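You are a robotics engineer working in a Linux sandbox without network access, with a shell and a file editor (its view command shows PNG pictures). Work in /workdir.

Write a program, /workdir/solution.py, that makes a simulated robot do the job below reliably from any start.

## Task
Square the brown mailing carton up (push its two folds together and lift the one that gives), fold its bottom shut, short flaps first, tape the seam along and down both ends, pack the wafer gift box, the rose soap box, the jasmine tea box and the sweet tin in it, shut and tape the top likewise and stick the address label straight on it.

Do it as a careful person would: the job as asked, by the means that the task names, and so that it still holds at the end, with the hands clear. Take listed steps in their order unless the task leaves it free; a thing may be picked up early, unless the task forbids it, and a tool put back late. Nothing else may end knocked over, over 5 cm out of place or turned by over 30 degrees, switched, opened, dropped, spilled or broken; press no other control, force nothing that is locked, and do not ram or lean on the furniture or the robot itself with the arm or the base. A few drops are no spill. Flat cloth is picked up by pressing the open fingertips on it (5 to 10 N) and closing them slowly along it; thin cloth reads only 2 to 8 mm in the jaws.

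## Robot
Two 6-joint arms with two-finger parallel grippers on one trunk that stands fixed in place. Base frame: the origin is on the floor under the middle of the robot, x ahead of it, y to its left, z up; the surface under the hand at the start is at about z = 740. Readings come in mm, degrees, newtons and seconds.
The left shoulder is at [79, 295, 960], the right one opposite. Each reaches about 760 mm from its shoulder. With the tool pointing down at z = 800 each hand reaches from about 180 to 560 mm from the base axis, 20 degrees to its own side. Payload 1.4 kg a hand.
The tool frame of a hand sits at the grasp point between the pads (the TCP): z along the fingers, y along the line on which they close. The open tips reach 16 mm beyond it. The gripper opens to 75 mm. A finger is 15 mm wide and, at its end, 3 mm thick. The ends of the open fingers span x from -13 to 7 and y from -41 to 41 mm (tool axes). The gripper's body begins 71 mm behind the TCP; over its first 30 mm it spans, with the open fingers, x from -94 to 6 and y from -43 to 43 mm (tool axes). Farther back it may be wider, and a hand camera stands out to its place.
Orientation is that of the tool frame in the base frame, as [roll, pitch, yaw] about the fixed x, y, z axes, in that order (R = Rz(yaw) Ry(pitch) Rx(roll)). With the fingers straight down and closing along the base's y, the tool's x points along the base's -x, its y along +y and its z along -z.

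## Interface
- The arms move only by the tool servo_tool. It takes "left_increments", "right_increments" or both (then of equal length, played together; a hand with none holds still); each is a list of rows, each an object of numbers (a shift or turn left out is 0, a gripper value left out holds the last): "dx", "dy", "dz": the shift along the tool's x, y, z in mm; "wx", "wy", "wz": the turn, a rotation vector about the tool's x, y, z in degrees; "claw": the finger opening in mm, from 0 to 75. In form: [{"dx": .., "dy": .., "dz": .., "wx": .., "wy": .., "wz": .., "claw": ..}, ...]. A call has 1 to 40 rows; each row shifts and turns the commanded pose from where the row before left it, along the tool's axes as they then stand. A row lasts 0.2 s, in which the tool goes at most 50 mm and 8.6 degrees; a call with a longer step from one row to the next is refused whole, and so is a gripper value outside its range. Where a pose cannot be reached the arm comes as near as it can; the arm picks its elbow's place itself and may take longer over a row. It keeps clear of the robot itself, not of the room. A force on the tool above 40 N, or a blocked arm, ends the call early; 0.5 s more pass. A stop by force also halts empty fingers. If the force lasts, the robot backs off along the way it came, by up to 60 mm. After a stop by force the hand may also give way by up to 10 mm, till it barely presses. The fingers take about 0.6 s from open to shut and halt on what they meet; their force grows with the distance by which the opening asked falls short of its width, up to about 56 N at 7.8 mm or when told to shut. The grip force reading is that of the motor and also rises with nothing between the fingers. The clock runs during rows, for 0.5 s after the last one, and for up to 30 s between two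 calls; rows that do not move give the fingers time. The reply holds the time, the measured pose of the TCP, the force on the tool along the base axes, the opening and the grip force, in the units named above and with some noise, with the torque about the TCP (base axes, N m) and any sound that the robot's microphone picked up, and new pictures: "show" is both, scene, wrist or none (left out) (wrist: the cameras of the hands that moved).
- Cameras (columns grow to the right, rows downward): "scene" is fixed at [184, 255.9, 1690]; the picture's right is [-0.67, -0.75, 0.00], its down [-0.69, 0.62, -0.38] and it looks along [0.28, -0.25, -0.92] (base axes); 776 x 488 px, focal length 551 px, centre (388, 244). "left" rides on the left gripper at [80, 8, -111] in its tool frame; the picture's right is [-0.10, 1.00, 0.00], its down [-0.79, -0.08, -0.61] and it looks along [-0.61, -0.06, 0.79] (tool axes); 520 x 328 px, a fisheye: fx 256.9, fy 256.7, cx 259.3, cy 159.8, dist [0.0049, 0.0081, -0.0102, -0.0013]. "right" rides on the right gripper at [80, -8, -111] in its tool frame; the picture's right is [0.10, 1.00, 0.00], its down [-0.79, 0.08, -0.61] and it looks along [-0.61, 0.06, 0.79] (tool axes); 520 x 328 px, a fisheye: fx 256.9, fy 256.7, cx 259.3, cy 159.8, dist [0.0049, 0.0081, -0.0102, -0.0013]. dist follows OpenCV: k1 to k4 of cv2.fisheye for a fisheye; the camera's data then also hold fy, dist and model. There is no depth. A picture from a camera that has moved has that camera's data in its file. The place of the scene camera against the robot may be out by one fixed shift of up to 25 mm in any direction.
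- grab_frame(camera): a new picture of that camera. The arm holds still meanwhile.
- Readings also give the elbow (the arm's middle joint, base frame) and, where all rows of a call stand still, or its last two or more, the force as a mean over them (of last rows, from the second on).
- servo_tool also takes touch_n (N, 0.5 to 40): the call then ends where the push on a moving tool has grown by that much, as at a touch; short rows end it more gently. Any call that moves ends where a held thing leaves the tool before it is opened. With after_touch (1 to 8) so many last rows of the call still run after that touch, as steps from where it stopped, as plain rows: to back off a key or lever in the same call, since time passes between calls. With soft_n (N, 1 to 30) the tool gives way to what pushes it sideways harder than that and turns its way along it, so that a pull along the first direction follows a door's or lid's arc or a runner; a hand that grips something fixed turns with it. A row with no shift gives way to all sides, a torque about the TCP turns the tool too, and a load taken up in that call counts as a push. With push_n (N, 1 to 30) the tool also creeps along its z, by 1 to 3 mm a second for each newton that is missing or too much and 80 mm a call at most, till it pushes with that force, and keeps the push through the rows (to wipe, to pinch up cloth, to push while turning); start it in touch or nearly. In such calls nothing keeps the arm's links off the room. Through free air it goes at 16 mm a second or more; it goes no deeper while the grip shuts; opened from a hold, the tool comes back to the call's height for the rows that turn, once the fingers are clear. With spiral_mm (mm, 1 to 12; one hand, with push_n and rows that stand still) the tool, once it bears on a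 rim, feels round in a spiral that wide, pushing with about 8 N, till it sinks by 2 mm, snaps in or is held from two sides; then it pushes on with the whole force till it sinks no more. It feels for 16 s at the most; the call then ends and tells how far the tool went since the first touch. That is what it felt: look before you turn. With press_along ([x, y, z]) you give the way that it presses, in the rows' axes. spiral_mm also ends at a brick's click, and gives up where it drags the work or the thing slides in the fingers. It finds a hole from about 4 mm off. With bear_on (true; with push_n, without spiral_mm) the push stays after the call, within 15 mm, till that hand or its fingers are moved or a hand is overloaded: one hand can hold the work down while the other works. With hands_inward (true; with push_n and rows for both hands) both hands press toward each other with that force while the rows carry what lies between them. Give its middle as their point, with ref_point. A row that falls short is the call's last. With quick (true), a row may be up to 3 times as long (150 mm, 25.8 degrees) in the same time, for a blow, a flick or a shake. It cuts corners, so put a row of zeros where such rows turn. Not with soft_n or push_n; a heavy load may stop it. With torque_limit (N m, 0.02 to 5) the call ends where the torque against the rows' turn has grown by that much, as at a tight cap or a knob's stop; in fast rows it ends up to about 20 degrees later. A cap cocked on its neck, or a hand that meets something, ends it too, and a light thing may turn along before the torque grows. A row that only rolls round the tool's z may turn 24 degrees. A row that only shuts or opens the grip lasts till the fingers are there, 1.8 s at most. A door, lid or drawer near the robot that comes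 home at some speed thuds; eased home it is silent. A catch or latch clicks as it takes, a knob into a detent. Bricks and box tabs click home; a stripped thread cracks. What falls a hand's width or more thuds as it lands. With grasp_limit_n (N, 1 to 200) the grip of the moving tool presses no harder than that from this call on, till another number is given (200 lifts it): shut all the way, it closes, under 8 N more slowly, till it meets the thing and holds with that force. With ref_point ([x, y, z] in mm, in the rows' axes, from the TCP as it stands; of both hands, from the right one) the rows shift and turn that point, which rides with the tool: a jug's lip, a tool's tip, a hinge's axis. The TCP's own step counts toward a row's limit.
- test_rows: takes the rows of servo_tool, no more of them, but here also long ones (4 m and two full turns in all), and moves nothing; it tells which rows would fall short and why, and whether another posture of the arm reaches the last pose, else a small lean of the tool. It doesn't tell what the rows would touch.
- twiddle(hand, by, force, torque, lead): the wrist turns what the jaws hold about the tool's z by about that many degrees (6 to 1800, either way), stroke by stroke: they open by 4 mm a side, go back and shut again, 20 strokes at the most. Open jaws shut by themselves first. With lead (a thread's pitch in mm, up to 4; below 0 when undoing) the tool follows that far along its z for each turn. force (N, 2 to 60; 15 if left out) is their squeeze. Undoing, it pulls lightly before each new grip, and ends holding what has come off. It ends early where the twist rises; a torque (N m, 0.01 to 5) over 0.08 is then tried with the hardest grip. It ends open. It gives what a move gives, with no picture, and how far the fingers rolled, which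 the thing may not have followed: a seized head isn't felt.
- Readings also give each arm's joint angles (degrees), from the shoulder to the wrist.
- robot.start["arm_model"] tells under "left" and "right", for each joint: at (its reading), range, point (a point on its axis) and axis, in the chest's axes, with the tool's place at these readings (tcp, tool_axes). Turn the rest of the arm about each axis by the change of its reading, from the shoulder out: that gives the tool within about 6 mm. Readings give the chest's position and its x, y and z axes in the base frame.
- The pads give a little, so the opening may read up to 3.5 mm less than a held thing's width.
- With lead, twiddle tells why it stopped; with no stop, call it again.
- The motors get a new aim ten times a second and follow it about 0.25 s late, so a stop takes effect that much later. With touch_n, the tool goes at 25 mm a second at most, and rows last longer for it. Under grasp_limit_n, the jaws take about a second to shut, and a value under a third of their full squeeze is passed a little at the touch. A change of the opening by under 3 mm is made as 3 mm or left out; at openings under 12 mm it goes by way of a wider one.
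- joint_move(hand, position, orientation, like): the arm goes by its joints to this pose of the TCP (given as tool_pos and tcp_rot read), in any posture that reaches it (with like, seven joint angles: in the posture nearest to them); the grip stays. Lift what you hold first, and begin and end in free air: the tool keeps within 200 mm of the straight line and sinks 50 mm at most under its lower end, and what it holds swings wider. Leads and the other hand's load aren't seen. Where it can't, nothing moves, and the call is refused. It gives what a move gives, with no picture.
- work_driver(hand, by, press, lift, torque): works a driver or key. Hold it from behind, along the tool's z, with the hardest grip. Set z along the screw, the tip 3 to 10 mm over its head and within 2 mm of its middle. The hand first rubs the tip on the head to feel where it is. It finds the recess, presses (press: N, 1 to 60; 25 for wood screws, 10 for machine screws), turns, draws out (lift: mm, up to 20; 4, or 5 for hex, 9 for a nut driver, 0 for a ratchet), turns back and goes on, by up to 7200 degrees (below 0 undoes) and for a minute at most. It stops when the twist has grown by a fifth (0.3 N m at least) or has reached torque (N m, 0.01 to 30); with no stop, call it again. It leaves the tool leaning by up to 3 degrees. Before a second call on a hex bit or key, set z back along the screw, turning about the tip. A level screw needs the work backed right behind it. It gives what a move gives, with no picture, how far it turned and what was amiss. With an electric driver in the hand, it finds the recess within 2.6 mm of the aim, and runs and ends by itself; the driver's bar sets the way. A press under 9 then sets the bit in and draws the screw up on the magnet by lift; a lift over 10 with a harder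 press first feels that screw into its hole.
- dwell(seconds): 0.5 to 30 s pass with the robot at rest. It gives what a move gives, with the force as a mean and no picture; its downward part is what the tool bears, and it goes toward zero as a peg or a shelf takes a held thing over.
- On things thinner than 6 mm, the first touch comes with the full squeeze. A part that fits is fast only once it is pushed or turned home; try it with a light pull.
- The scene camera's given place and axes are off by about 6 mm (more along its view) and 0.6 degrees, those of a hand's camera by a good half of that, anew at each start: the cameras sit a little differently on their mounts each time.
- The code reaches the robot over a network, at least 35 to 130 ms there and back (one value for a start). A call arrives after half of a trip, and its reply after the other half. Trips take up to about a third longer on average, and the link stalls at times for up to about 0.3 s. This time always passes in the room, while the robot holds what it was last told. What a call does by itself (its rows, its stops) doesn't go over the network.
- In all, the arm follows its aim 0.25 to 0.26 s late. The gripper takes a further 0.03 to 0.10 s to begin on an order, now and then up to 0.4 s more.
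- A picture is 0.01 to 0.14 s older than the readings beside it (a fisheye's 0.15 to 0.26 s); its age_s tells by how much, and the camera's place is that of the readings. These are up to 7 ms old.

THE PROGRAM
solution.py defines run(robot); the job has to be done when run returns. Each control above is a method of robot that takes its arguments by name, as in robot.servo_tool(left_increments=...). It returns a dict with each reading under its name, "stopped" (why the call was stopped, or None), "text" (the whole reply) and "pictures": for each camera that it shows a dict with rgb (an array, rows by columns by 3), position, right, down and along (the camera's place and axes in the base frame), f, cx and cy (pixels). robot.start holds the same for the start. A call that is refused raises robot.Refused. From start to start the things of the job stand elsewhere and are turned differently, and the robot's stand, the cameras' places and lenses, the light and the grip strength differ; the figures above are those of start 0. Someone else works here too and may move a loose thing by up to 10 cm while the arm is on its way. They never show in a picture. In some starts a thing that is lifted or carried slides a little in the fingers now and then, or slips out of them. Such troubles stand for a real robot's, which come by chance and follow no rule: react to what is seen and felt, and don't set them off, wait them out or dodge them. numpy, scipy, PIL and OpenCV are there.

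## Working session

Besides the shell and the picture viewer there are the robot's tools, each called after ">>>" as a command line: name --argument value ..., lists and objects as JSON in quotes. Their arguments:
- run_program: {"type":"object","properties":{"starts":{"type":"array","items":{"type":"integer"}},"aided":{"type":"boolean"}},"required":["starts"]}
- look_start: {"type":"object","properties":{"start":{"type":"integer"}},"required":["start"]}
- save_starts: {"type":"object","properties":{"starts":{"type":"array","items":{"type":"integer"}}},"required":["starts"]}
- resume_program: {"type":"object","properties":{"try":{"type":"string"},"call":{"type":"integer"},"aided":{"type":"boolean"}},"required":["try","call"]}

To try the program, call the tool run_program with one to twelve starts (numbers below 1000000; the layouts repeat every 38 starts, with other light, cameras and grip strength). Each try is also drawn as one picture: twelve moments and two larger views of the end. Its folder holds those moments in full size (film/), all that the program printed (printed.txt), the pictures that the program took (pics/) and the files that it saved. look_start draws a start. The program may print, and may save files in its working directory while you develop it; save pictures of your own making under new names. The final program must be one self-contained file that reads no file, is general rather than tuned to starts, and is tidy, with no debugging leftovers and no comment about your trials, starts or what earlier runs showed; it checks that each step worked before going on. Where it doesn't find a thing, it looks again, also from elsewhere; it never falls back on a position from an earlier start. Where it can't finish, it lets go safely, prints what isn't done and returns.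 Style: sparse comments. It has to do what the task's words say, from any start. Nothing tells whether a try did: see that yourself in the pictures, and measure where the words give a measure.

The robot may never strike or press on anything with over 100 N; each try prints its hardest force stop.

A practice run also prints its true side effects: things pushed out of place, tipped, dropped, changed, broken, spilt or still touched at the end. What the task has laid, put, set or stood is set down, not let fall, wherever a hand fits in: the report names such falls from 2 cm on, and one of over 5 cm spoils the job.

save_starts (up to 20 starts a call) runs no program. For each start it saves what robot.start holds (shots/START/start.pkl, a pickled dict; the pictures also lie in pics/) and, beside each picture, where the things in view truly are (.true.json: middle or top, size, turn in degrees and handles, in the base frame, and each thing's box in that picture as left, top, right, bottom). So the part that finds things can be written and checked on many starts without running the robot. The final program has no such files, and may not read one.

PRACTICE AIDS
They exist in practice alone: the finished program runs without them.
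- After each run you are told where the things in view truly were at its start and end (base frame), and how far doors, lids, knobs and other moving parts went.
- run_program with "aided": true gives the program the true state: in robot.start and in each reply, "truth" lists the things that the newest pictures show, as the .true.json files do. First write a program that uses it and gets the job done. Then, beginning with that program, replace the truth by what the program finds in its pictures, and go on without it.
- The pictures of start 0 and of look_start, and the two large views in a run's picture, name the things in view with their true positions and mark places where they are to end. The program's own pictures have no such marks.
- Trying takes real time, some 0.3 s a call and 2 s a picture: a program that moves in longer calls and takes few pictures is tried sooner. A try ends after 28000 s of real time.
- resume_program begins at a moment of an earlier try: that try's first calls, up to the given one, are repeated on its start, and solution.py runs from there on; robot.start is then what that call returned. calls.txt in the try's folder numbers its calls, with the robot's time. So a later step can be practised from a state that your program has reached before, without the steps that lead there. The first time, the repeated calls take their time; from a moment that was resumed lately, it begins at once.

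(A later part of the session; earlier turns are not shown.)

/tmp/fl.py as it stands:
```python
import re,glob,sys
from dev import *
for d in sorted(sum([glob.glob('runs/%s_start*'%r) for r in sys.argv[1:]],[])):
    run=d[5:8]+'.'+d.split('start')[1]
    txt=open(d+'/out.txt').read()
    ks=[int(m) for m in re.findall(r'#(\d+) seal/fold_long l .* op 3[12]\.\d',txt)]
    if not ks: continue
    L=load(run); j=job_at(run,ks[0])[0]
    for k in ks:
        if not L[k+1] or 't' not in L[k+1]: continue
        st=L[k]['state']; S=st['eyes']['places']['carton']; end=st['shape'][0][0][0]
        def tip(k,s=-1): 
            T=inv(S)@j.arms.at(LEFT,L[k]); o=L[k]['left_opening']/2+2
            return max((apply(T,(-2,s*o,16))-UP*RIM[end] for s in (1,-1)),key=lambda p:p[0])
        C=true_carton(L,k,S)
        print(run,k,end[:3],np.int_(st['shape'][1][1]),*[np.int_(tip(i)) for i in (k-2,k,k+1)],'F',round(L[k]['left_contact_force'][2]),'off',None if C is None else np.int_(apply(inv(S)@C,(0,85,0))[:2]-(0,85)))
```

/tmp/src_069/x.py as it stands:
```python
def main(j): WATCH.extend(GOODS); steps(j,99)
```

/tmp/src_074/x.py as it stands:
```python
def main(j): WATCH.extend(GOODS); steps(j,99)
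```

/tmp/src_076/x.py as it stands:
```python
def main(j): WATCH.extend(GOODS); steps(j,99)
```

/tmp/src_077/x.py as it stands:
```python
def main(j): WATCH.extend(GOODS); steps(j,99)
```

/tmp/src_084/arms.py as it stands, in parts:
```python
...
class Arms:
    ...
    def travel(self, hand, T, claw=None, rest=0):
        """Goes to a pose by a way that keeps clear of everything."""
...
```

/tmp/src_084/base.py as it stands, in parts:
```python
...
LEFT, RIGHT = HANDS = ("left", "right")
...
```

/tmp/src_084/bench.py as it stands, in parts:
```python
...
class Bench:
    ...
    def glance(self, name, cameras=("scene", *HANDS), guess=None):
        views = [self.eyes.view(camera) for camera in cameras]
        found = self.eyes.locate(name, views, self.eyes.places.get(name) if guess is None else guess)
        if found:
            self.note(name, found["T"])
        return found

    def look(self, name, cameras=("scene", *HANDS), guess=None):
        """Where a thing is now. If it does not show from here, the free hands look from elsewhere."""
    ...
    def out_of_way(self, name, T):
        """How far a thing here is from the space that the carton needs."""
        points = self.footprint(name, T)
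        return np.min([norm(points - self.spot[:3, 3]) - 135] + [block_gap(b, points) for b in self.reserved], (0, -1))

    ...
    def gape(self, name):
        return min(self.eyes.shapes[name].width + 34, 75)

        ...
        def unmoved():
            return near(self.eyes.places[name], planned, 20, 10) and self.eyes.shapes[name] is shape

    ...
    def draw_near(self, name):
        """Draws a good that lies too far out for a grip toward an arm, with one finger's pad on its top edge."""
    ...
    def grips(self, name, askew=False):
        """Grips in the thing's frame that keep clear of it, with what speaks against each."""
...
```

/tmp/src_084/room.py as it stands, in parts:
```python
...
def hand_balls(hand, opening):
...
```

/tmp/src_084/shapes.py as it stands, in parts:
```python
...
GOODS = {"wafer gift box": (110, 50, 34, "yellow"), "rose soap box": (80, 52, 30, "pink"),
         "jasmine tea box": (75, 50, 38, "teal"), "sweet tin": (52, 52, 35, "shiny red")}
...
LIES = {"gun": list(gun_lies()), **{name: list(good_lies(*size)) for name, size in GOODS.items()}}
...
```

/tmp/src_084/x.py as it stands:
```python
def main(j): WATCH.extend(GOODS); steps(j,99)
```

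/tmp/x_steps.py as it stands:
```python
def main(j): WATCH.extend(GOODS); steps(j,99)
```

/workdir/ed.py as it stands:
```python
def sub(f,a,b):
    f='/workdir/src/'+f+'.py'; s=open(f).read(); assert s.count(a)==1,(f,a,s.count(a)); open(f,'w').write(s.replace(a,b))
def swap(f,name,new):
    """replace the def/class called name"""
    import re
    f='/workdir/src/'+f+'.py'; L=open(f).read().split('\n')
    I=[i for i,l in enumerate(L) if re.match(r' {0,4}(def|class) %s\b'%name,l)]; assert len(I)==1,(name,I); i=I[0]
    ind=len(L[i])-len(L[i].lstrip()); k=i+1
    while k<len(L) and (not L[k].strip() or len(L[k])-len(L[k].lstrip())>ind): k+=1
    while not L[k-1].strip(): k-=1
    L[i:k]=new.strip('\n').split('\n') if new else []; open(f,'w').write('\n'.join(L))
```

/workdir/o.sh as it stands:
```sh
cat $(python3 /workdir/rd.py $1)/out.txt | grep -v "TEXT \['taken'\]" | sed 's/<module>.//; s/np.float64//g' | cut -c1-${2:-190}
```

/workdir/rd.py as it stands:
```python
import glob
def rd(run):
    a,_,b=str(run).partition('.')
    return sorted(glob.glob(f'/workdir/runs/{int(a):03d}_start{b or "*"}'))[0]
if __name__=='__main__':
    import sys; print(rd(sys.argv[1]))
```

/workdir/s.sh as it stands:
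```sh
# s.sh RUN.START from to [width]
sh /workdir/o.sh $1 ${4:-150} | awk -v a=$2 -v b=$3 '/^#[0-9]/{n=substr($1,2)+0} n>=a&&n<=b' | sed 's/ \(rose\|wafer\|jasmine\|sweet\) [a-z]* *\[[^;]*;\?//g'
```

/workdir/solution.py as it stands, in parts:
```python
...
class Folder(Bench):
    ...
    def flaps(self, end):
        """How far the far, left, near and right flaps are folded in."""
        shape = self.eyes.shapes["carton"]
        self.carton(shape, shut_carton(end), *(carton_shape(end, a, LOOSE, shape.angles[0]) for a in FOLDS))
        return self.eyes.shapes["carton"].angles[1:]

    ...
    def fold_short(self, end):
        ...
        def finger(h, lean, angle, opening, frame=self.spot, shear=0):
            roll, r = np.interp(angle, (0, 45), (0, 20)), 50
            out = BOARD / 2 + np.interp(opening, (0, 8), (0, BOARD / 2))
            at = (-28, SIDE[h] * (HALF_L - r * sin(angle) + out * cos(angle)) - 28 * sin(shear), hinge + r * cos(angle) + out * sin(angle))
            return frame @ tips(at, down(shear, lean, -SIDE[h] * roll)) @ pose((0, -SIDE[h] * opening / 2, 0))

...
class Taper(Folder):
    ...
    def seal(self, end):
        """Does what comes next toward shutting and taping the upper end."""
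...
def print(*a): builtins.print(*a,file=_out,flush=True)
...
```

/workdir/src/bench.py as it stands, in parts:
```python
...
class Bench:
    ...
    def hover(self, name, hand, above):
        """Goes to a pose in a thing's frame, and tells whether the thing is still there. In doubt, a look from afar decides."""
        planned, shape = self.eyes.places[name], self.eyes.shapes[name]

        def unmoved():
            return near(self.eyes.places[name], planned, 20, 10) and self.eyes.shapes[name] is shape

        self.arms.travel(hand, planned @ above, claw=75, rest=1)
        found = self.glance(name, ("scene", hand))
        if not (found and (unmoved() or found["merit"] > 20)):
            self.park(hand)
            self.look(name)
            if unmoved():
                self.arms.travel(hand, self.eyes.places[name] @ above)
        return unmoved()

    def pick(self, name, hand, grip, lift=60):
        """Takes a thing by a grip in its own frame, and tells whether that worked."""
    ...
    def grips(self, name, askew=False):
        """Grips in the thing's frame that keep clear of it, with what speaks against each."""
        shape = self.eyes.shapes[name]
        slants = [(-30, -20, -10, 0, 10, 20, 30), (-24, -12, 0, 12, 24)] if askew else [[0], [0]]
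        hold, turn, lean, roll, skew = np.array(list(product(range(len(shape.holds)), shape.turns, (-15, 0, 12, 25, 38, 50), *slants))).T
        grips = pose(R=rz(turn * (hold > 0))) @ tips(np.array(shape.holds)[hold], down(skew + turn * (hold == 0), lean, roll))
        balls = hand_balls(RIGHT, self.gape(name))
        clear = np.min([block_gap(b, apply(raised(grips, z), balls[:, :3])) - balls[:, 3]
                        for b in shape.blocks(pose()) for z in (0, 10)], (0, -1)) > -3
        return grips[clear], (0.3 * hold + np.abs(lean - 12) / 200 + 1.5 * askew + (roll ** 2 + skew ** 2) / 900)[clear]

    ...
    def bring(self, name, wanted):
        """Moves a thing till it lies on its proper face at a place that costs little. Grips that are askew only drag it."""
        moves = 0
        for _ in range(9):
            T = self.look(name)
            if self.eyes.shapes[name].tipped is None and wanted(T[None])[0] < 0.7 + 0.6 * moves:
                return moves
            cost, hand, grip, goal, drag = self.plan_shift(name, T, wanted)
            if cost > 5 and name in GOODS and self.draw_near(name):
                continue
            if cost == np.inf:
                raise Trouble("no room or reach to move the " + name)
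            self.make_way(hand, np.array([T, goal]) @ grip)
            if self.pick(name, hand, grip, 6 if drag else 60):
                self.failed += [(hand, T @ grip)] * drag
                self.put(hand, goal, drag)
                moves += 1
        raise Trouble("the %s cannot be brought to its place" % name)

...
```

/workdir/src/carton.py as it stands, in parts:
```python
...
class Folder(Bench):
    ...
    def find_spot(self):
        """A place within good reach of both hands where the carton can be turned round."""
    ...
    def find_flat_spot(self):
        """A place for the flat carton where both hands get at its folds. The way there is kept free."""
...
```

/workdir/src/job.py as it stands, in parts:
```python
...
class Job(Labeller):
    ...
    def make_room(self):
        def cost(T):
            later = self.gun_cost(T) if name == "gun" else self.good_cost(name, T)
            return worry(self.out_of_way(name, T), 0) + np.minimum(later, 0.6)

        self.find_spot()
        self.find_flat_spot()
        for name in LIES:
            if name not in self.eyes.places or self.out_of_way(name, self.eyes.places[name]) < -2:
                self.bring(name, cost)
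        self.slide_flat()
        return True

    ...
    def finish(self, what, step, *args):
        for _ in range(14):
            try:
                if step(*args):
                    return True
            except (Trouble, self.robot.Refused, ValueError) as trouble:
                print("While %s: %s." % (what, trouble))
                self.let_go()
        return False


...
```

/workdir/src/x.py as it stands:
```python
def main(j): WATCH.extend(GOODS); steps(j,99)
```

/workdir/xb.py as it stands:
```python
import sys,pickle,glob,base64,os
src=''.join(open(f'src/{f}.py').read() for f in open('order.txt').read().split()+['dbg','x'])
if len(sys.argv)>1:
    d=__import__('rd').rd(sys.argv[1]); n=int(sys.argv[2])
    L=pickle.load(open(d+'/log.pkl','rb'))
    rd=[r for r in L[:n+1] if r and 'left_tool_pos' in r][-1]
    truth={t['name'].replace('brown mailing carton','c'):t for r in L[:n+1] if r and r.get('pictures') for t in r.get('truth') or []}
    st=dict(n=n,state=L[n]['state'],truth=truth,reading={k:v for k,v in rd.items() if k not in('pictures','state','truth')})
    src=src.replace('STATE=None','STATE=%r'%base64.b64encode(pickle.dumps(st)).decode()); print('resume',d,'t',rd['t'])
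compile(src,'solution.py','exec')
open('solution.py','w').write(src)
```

```bash
cd /workdir && python3 - <<'E'
from ed import *
sub('bench',"""        balls = hand_balls(RIGHT, self.gape(name))
""","""        if name == "sweet tin":
            grips[:, :2, 3] += 12 * grips[:, :2, 2]
        balls = hand_balls(RIGHT, self.gape(name))
""")
sub('bench','''"""Grips in the thing's frame that keep clear of it, with what speaks against each."""''',
'''"""Grips in the thing's frame that keep clear of it, with what speaks against each. They reach past the tin's axis."""''')
sub('bench',"""            if cost > 5 and name in GOODS and self.draw_near(name):""","""            if cost > (30 if name == "sweet tin" else 5) and name in GOODS and self.draw_near(name):""")
sub('bench',"""        self.arms.travel(hand, planned @ above, claw=75, rest=1)
        found = self.glance(name, ("scene", hand))
""","""        self.arms.travel(hand, planned @ above, claw=75, rest=1)
        found = self.glance(name, ("scene", hand))
        self.eyes.doubts[name] = LIES[name]
""")
sub('job',"""        self.find_spot()
        self.find_flat_spot()
        for name in LIES:
            if name not in self.eyes.places or self.out_of_way(name, self.eyes.places[name]) < -2:
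""","""        for name in LIES.keys() - self.eyes.places.keys():
            self.look(name)
        self.find_spot()
        self.find_flat_spot()
        for name in LIES:
            if self.eyes.shapes[name].tipped is not None or self.out_of_way(name, self.eyes.places[name]) < -2:
""")
sub('job',"except (Trouble, self.robot.Refused, ValueError) as trouble:","except Exception as trouble:")
E
sed -n '/def locate/,/def carton_moved/p' src/eyes.py; grep -n "hover(" src/*.py; cat dall.sh
```

```text
    def locate(self, name, views, guess=None):
        """Tries the guess first, then its surroundings; with no guess, the whole table. Of shapes in doubt, the best wins."""
        shapes = self.doubts.get(name) or [self.shapes[name]]
        tries = [] if guess is None else [self.refine(name, shape, views, guess) for shape in shapes]
        if not any(t["share"] > 0.7 for t in tries):
            for shape in shapes:
                for T in self.candidates(name, shape, views, guess):
                    tries.append(self.refine(name, shape, views, T))
                    if tries[-1]["share"] > 0.7:
                        break
        found = max(tries, key=lambda t: t["merit"])
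        print('  ',name,[(t['count'],round(float(t['share']),2),int(t['colour']),shapes.index(t['shape'])) for t in sorted(tries,key=lambda t:-t["merit"])[:3]],np.int_(found['T'][:2,3]),int(heading(found['T'])),np.int_(found['angles']))
        if found["share"] < 0.42:
            return None
        self.places[name], self.shapes[name], self.doubts[name] = found["T"], found["shape"], None
        self.shapes[name].angles = found["angles"]
        return found

    def learn_mounts(self, readings):
        parts, poses = finger_shape()
        for hand in HANDS:
            views = [View(r["pictures"][hand]) for r in readings]
            given = inv(read_pose(readings[0], hand)) @ views[0].T
            for view in views:
                view.T = given
            x = fit(views, parts, lambda x: poses, (0, 0, 0), (4, 4, 4), cameras=lambda x: [given @ pose(x)] * len(views))[0]
            self.askew[hand] = pose(x)

    def learn_colours(self, views, F):
        """Balances each camera so that the flat carton has the same brown in all of them."""
        points = apply(F, list(product(range(-100, 101, 20), range(-230, 81, 20), [10])))
        for camera in self.gain:
            seen = np.vstack([sample(v.rgb, v.project(points))[v.evidence("card", points) > 0.3]
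                              for v in views if v.camera == camera])
            if len(seen) > 10:
                gain = self.gain[camera] * vec(0.72, 0.564, 0.396) / np.median(seen, 0)
                self.gain[camera] = np.clip(gain / gain.mean(), 0.78, 1.25) * np.clip(gain.mean(), 0.8, 2)

    def learn_flaws(self, views, reaches):
        """Fits the joints' zero errors, the cameras' errors and the things' places to all the views at once.
        The tool is known to be read well where it stood at the start."""
        names, askew, places = list(self.places), dict(self.askew), dict(self.places)
        flaws = self.arms.flaws
        home = {h: solve(h, read_pose(self.robot.start, h))[0] for h in HANDS}

        def cameras(x):
            self.askew["scene"] = pose(x[:3], turned(x[3:6]))
            for hand, v in zip(HANDS, x[6:36].reshape(2, 15)):
                self.askew[hand] = pose(askew[hand][:3, 3], turned(v[:3]))
                flaws[hand] = pose((0, 0, 0), turned(v[3:6])), v[9:]
                miss = (self.arms.truly(hand, home[hand]) - chain(hand, home[hand])[0])[:3, 3]
                flaws[hand] = shifted(flaws[hand][0], v[6:9] - miss), v[9:]
            return [self.camera_pose(view) for view in views]

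        def place(x):
            for name, v in zip(names, x[36:].reshape(-1, 3)):
                self.places[name] = places[name] @ pose((v[0], v[1], 0), rz(v[2]))
            return np.vstack([self.places[n] @ self.shapes[n].arrange(self.shapes[n].angles) for n in names])

        usual = [0, 0, 0, 0, -0.7, 0, 2, 0, 1, 0, 0.5, 0, 0, 0, 0]
        leeway = [0.5, 0.5, 0.5, 0.5, 1, 0.1, 5, 5, 5, 0.5, 1.3, 1.3, 6, 1.3, 7]
        x, _, share = fit(views, [p for n in names for p in self.shapes[n].parts], place,
                          [0] * 6 + usual * 2 + [0, 0, 0] * len(names),
                          [20] * 3 + [1] * 3 + leeway * 2 + [60, 60, 10] * len(names), reaches, cameras)
        cameras(x)
        place(x)
        return share

    def learn_table(self, views):
        grid = np.moveaxis(np.mgrid[0:1100:5, -800:800:5, TABLE:TABLE + 1][..., 0], 0, -1)
        votes = sum(view.evidence("table", grid) for view in views)
        patches, _ = ndimage.label(ndimage.binary_opening(votes > 0.5, iterations=3))
        sizes = np.bincount(patches.ravel())
        green = grid[(patches > 0) & (sizes[patches] > 0.1 * sizes[1:].max())]
        covered = apply(self.places["flat carton"], list(product((-110, 110), (-240, 90), [0])))
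        self.table = cv2.convexHull(np.float32(np.vstack([green, covered])[:, :2]))[:, 0]

    def on_table(self, points):
        """How far within the table's edge the outermost of the points lies."""
        inward = unit(np.roll(self.table, -1, 0) - self.table)[:, ::-1] * (-1, 1)
        return (points[..., :2] @ inward.T - (self.table * inward).sum(1)).min((-1, -2))
src/bench.py:149:    def hover(self, name, hand, above):
src/bench.py:168:        if not self.hover(name, hand, raised(grip, 70)):
src/bench.py:205:        if self.hover(name, hand, inv(T) @ raised(path[0], 45)):
export OMP_NUM_THREADS=1; cd /workdir
L=${@:-$(seq 0 37)}; A=$(echo $L | tr ' ' '\n' | awk 'NR%2'); B=$(echo $L | tr ' ' '\n' | awk '!(NR%2)')
python3 dry.py s $A > /tmp/d1.txt 2>&1 & python3 dry.py s $B > /tmp/d2.txt 2>&1; wait; sort -n /tmp/d1.txt /tmp/d2.txt
```

```bash
cd /workdir && python3 - <<'E'
from ed import *
sub('bench',"""        found = self.glance(name, ("scene", hand))
        self.eyes.doubts[name] = LIES[name]
""","""        found = self.glance(name, ("scene", hand))
""")
sub('bench',"""        return unmoved()

    def pick""","""        self.eyes.doubts[name] = LIES[name]
        return unmoved()

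    def pick""")
E
python3 xb.py && time FAST=1 sh dall.sh 17 5 14 12 24 29 | cut -c1-200; python3 xb.py 84.164 66
```

```text
5 spot [410. -50.] steps 16 |
12 spot [450. -90.] steps 16 |  shift jasmine tea box left drag cost 10.5 [675 2] -38 -> [695 105] -5 |
14 spot [410. -50.] steps 16 |
17 spot [440. -30.] steps 16 |
24 spot [410. -50.] steps 16 |   get at the folds 0.6 {'left': (0 |
29 spot [410. -50.] steps 16 |
resume /workdir/runs/084_start164 t 128.4
real	0m48.267s
user	1m33.091s
sys	0m1.474s
```

```bash
cd /workdir && echo 'def main(j): steps(j,5)' > src/x.py && python3 xb.py 84.164 66
```

```text
resume /workdir/runs/084_start164 t 128.4
```

>>> resume_program --try "084_start164" --call 66 --aided true

```text
start 164: the program ran to its end; ended at 477 s after 202 calls; force stops 0; side effects: none; picture: runs/085_start164/film.png
truly, at the start (base frame, mm): brown mailing carton middle [493.0, -142.0, 742.0], turned -112.0 degrees; wafer gift box middle [704.0, 218.0, 757.0], turned -153.0 degrees; brown mailing carton inside top [451.0, -125.0, 818.0], turned -112.0 degrees; rose soap box middle [712.0, -156.0, 755.0], turned -164.0 degrees; jasmine tea box middle [675.0, 2.0, 759.0], turned -38.0 degrees; sweet tin middle [678.0, -277.0, 757.0], turned 11.0 degrees; address label middle [495.0, 143.0, 815.0], turned -118.0 degrees; brown mailing carton back bottom flap middle [353.0, -247.0, 751.0], turned to 0.0 degrees (shut 90.0, open 0.0); brown mailing carton right bottom flap middle [346.0, -276.0, 744.0], turned to -0.0 degrees (shut 90.0, open 0.0); brown mailing carton front bottom flap middle [410.0, -108.0, 742.0], turned to 0.0 degrees (shut 90.0, open 0.0); brown mailing carton left bottom flap middle [425.0, -82.0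, 748.0], turned to 0.0 degrees (shut 90.0, open 0.0); brown mailing carton back wall middle [436.0, -281.0, 751.0], turned to 178.0 degrees (shut 90.0, open 0.0); brown mailing carton left wall middle [504.0, -114.0, 748.0], turned to 2.0 degrees (shut 90.0, open 0.0); brown mailing carton back top flap middle [518.0, -315.0, 751.0], turned to 0.0 degrees (shut 90.0, open 0.0); brown mailing carton front top flap middle [575.0, -176.0, 742.0], turned to 0.0 degrees (shut 90.0, open 0.0); brown mailing carton left top flap middle [583.0, -147.0, 748.0], turned to 0.0 degrees (shut 90.0, open 0.0)
truly, at the end (base frame, mm): brown mailing carton middle [514.0, -74.0, 866.0], turned 101.0 degrees; wafer gift box middle [704.0, 218.0, 757.0], turned -153.0 degrees; brown mailing carton inside top [438.0, -89.0, 911.0], turned 101.0 degrees; rose soap box middle [712.0, -156.0, 755.0], turned -164.0 degrees; jasmine tea box middle [675.0, 2.0, 759.0], turned -38.0 degrees; sweet tin middle [678.0, -277.0, 757.0], turned 11.0 degrees; address label middle [495.0, 143.0, 815.0], turned -118.0 degrees; brown mailing carton left wall middle [458.0, -192.0, 866.0], turned to 88.6 degrees (shut 90.0, open 0.0); red tape gun middle [512.0, -487.0, 769.0], turned 46.0 degrees; brown mailing carton left bottom flap middle [452.0, -155.0, 913.0], turned to 90.0 degrees (shut 90.0, open 0.0); brown mailing carton left top flap middle [458.0, -191.0, 782.0], turned to 1.2 degrees (shut 90.0, open 0.0); brown mailing carton back wall middle [362.0, -100.0, 866.0], turned to 91.4 degrees (shut 90.0, open 0.0); brown mailing carton back bottom flap middle [400.0, -93.0, 917.0], turned to 90.3 degrees (shut 90.0, open 0.0); brown mailing carton back top flap middle [362.0, -100.0, 778.0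], turned to 0.4 degrees (shut 90.0, open 0.0); brown mailing carton front bottom flap middle [476.0, -82.0, 917.0], turned to 90.3 degrees (shut 90.0, open 0.0); label feeder middle [518.0, 131.0, 777.0], turned -118.0 degrees
truly, parts that move: brown mailing carton back bottom flap turns from 90 (shut) to 0 (open) degrees: 0 at the start, -18 to 90.3 on the way, 90.3 at the end; brown mailing carton right bottom flap turns from 90 (shut) to 0 (open) degrees: -0 at the start, -0 to 143.8 on the way, 90 at the end; brown mailing carton front bottom flap turns from 90 (shut) to 0 (open) degrees: 0 at the start, -6 to 90.3 on the way, 90.3 at the end; brown mailing carton left bottom flap turns from 90 (shut) to 0 (open) degrees: 0 at the start, -0.2 to 141.6 on the way, 90 at the end; brown mailing carton back wall turns from 90 (shut) to 0 (open) degrees: 178 at the start, 45 to 178 on the way, 91.4 at the end; brown mailing carton left wall turns from 90 (shut) to 0 (open) degrees: 2 at the start, 2 to 135 on the way, 88.6 at the end; brown mailing carton back top flap turns from 90 (shut) to 0 (open) degrees: 0 at the start, 0 to 1.5 on the way, 0.4 at the end; brown mailing carton front top flap turns from 90 (shut) to 0 (open) degrees: 0 at the start, 0 to 6.4 on the way, 0.7 at the end
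```

```bash
cd /workdir && export OMP_NUM_THREADS=1; sh o.sh 085.164 130 | grep -E "lag|far flap|TROUBLE|===|seal/fold_short" | sed -n '9,30p'; python3 - 085 < /tmp/fl.py
```

```text
#76 seal/fold_short r t 141.3 [ 434 -194  972] e [ 0  2 -5] F [ 0.3 -0.7 -0.3] op 29.6
#77 seal/fold_short l t 149.9 [390 -29 894] e [ 33 -41  38] F [ 2.4 -5.4  9.1] op 28.9
#77 seal/fold_short r t 149.9 [ 423 -166  897] e [-3 31 21] F [-1.8  5.7  9.3] op 28.9
#78 seal/fold_short l t 155.9 [390 -29 894] e [ 33 -41  38] F [ 2.1 -5.4  8.5] op 28.9
#78 seal/fold_short r t 155.9 [ 424 -166  897] e [-3 31 21] F [-1.8  5.8  8.8] op 28.9
   lag 0.30408494895630156
#79 seal/fold_short l t 158.5 [ 388  -41 1027] e [ 6  9 -8] F [-0.1 -0.2 -0.4] op 29.6
#79 seal/fold_short r t 158.5 [ 416 -153 1031] e [ 2  2 -4] F [2.9 1.3 0.9] op 29.6
=== 4 seal ['bottom'] round at call 79
   far flap 2.7 [35.1 87.2 40.6]
=== 4 seal ['bottom'] round at call 166
=== 4 seal ['bottom'] round at call 204
=== 4 seal ['bottom'] round at call 264
=== 4 seal ['bottom'] done at call 268 (no readings)
=== end at call 268 (no readings)
085.164 125 bot -1 [27 87 32] [24 84 14] [22 79  5] F 8 off [0 4]
```

```bash
cd /workdir && cat > src/x.py <<'E'
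def main(j):
    j.done=4; j.seal('bottom'); print(j.flaps('bottom'))
E
python3 xb.py 84.164 66 && sed -i 's/roll, r = np.interp(angle, (0, 45), (0, 20)), 50/roll, r = np.interp(angle, (0, 45), (0, 20)), 50-22*(h==RIGHT and angle>30)/' solution.py && grep -c "50-22" solution.py
```

```text
resume /workdir/runs/084_start164 t 128.4
1
```

>>> resume_program --try "084_start164" --call 66 --aided true

```text
start 164: the program ran to its end; ended at 179 s after 21 calls; force stops 0; side effects: none; picture: runs/086_start164/film.png
truly, at the start (base frame, mm): brown mailing carton middle [493.0, -142.0, 742.0], turned -112.0 degrees; wafer gift box middle [704.0, 218.0, 757.0], turned -153.0 degrees; brown mailing carton inside top [451.0, -125.0, 818.0], turned -112.0 degrees; rose soap box middle [712.0, -156.0, 755.0], turned -164.0 degrees; jasmine tea box middle [675.0, 2.0, 759.0], turned -38.0 degrees; sweet tin middle [678.0, -277.0, 757.0], turned 11.0 degrees; address label middle [495.0, 143.0, 815.0], turned -118.0 degrees; brown mailing carton back bottom flap middle [353.0, -247.0, 751.0], turned to 0.0 degrees (shut 90.0, open 0.0); brown mailing carton right bottom flap middle [346.0, -276.0, 744.0], turned to -0.0 degrees (shut 90.0, open 0.0); brown mailing carton front bottom flap middle [410.0, -108.0, 742.0], turned to 0.0 degrees (shut 90.0, open 0.0); brown mailing carton left bottom flap middle [425.0, -82.0, 748.0], turned to 0.0 degrees (shut 90.0, open 0.0); brown mailing carton back wall middle [436.0, -281.0, 751.0], turned to 178.0 degrees (shut 90.0, open 0.0); brown mailing carton left wall middle [504.0, -114.0, 748.0], turned to 2.0 degrees (shut 90.0, open 0.0); brown mailing carton back top flap middle [518.0,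 -315.0, 751.0], turned to 0.0 degrees (shut 90.0, open 0.0); brown mailing carton front top flap middle [575.0, -176.0, 742.0], turned to 0.0 degrees (shut 90.0, open 0.0); brown mailing carton left top flap middle [583.0, -147.0, 748.0], turned to 0.0 degrees (shut 90.0, open 0.0)
truly, at the end (base frame, mm): brown mailing carton middle [364.0, -106.0, 866.0], turned -74.0 degrees; wafer gift box middle [704.0, 218.0, 757.0], turned -153.0 degrees; brown mailing carton inside top [438.0, -85.0, 911.0], turned -74.0 degrees; rose soap box middle [712.0, -156.0, 755.0], turned -164.0 degrees; jasmine tea box middle [675.0, 2.0, 759.0], turned -38.0 degrees; sweet tin middle [678.0, -277.0, 757.0], turned 11.0 degrees; address label middle [495.0, 143.0, 815.0], turned -118.0 degrees; brown mailing carton right wall middle [468.0, -191.0, 866.0], turned to 87.4 degrees (shut 90.0, open 0.0); brown mailing carton right bottom flap middle [459.0, -154.0, 911.0], turned to 93.4 degrees (shut 90.0, open 0.0); brown mailing carton front bottom flap middle [363.0, -107.0, 955.0], turned to -1.4 degrees (shut 90.0, open 0.0); brown mailing carton right top flap middle [468.0, -192.0, 782.0], turned to -0.0 degrees (shut 90.0, open 0.0); red tape gun middle [521.0, -560.0, 769.0], turned -14.0 degrees; brown mailing carton front top flap middle [365.0, -106.0, 778.0], turned to 0.9 degrees (shut 90.0, open 0.0); brown mailing carton back bottom flap middle [516.0, -70.0, 955.0], turned to -3.2 degrees (shut 90.0, open 0.0); brown mailing carton left bottom flap middle [419.0, -23.0, 912.0], turned to 92.2 degrees (shut 90.0, open 0.0); label feeder middle [518.0, 131.0, 777.0], turned -118.0 degrees
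truly, parts that move: brown mailing carton back bottom flap turns from 90 (shut) to 0 (open) degrees: 0 at the start, -3.2 to 0 on the way, -3.2 at the end; brown mailing carton right bottom flap turns from 90 (shut) to 0 (open) degrees: -0 at the start, -0 to 143.8 on the way, 93.4 at the end; brown mailing carton front bottom flap turns from 90 (shut) to 0 (open) degrees: 0 at the start, -8.8 to 0.5 on the way, -1.4 at the end; brown mailing carton left bottom flap turns from 90 (shut) to 0 (open) degrees: 0 at the start, -0.2 to 142.4 on the way, 92.2 at the end; brown mailing carton back wall turns from 90 (shut) to 0 (open) degrees: 178 at the start, 90.5 to 178 on the way, 92.6 at the end; brown mailing carton left wall turns from 90 (shut) to 0 (open) degrees: 2 at the start, 2 to 89.5 on the way, 87.4 at the end; brown mailing carton back top flap turns from 90 (shut) to 0 (open) degrees: 0 at the start, 0 to 0 on the way, 0 at the end; brown mailing carton front top flap turns from 90 (shut) to 0 (open) degrees: 0 at the start, -13 to 3.3 on the way, 0.9 at the end
```

```bash
cd /workdir && sh s.sh 086.164 77 100 130
```

```text
#77 seal/fold_short l t 149.1 [398 -26 895] e [ 41 -38  38] F [ 4.9 -5.4  7.3] op 28.9
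#77 seal/fold_short r t 149.1 [ 440 -162  959] e [ 9 45 65] F [-7.1  5.1 21.3] op 31.5
#78 seal/fold_short l t 155.7 [398 -26 895] e [ 41 -38  38] F [ 4.5 -5.5  6.8] op 28.9
#78 seal/fold_short r t 155.7 [ 440 -162  959] e [10 45 65] F [-7.   5.  20.8] op 31.5
   lag 61.71034825739946
#79 seal/fold_short l t 157.8 [386 -22 961] e [ 4  7 -8] F [ 0.   0.7 -1.2] op 29.6
#79 seal/fold_short r t 157.8 [ 430 -160  968] e [ 7  5 14] F [-5.8 -0.6  2.9] op 29.6
#80 seal/fold_short l t 166.4 [387 -23 899] e [ 33 -46  43] F [ 2.  -5.8  9.4] op 28.9
#80 seal/fold_short r t 166.4 [ 420 -168  902] e [-6 28  8] F [-1.4  5.1  2.1] op 29.3
#81 seal/fold_short l t 170.6 [387 -23 899] e [ 33 -46  43] F [ 2.  -5.6  9. ] op 28.9
#81 seal/fold_short r t 170.6 [ 420 -168  902] e [-6 28  8] F [-1.5  4.8  1.9] op 29.3
   lag 0.33620779908085296
#82 seal/fold_short l t 173.3 [ 385  -31 1029] e [ 6  7 -6] F [ 3.2 -3.8  1.9] op 29.6
#82 seal/fold_short r t 173.3 [ 417 -159 1022] e [ 0  3 -2] F [1.3 0.5 0.8] op 29.6
#83 park/travel l t 176.6 [295 416 979] e [-5 -4 -1] F [ 0.5  0.5 -0.6] op 74.9
#84 park/travel r t 179.1 [ 301 -416  978] e [ 1  4 -2] F [-0.7  0.7 -1.1] op 74.9
    T bbf=-3 fbf=-1 ftf=0 lbf=92 rbf=93 rtf=0 rw=87 c inside [438 -85 911] -74.0 ;
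    T bbf=-3 fbf=-1 ftf=0 lbf=92 rbf=93 rtf=0 rw=87 c inside [438 -85 911] -74.0 ;
    T bbf=-3 fbf=-1 ftf=0 lbf=92 rbf=93 rtf=0 rw=87 c inside [438 -85 911] -74.0 ;
   carton [(927, 0.86, 131, 0), (927, 0.86, 131, 3), (834, 0.85, 123, 8)] [439 -90] 15 [-2 -2 90 -2 92]
[-2.3 90.4 -2.3 92.7]
=== end at call 87 (no readings)
```

```bash
cd /workdir && cp /tmp/x_steps.py src/x.py && python3 xb.py && FAST=1 sh dall.sh 0 13 | cut -c1-100 && rm -rf /tmp/src_087 && cp -r src /tmp/src_087
```

```text
0 spot [410. -50.] steps 16 |
13 spot [410. -50.] steps 16 |
```

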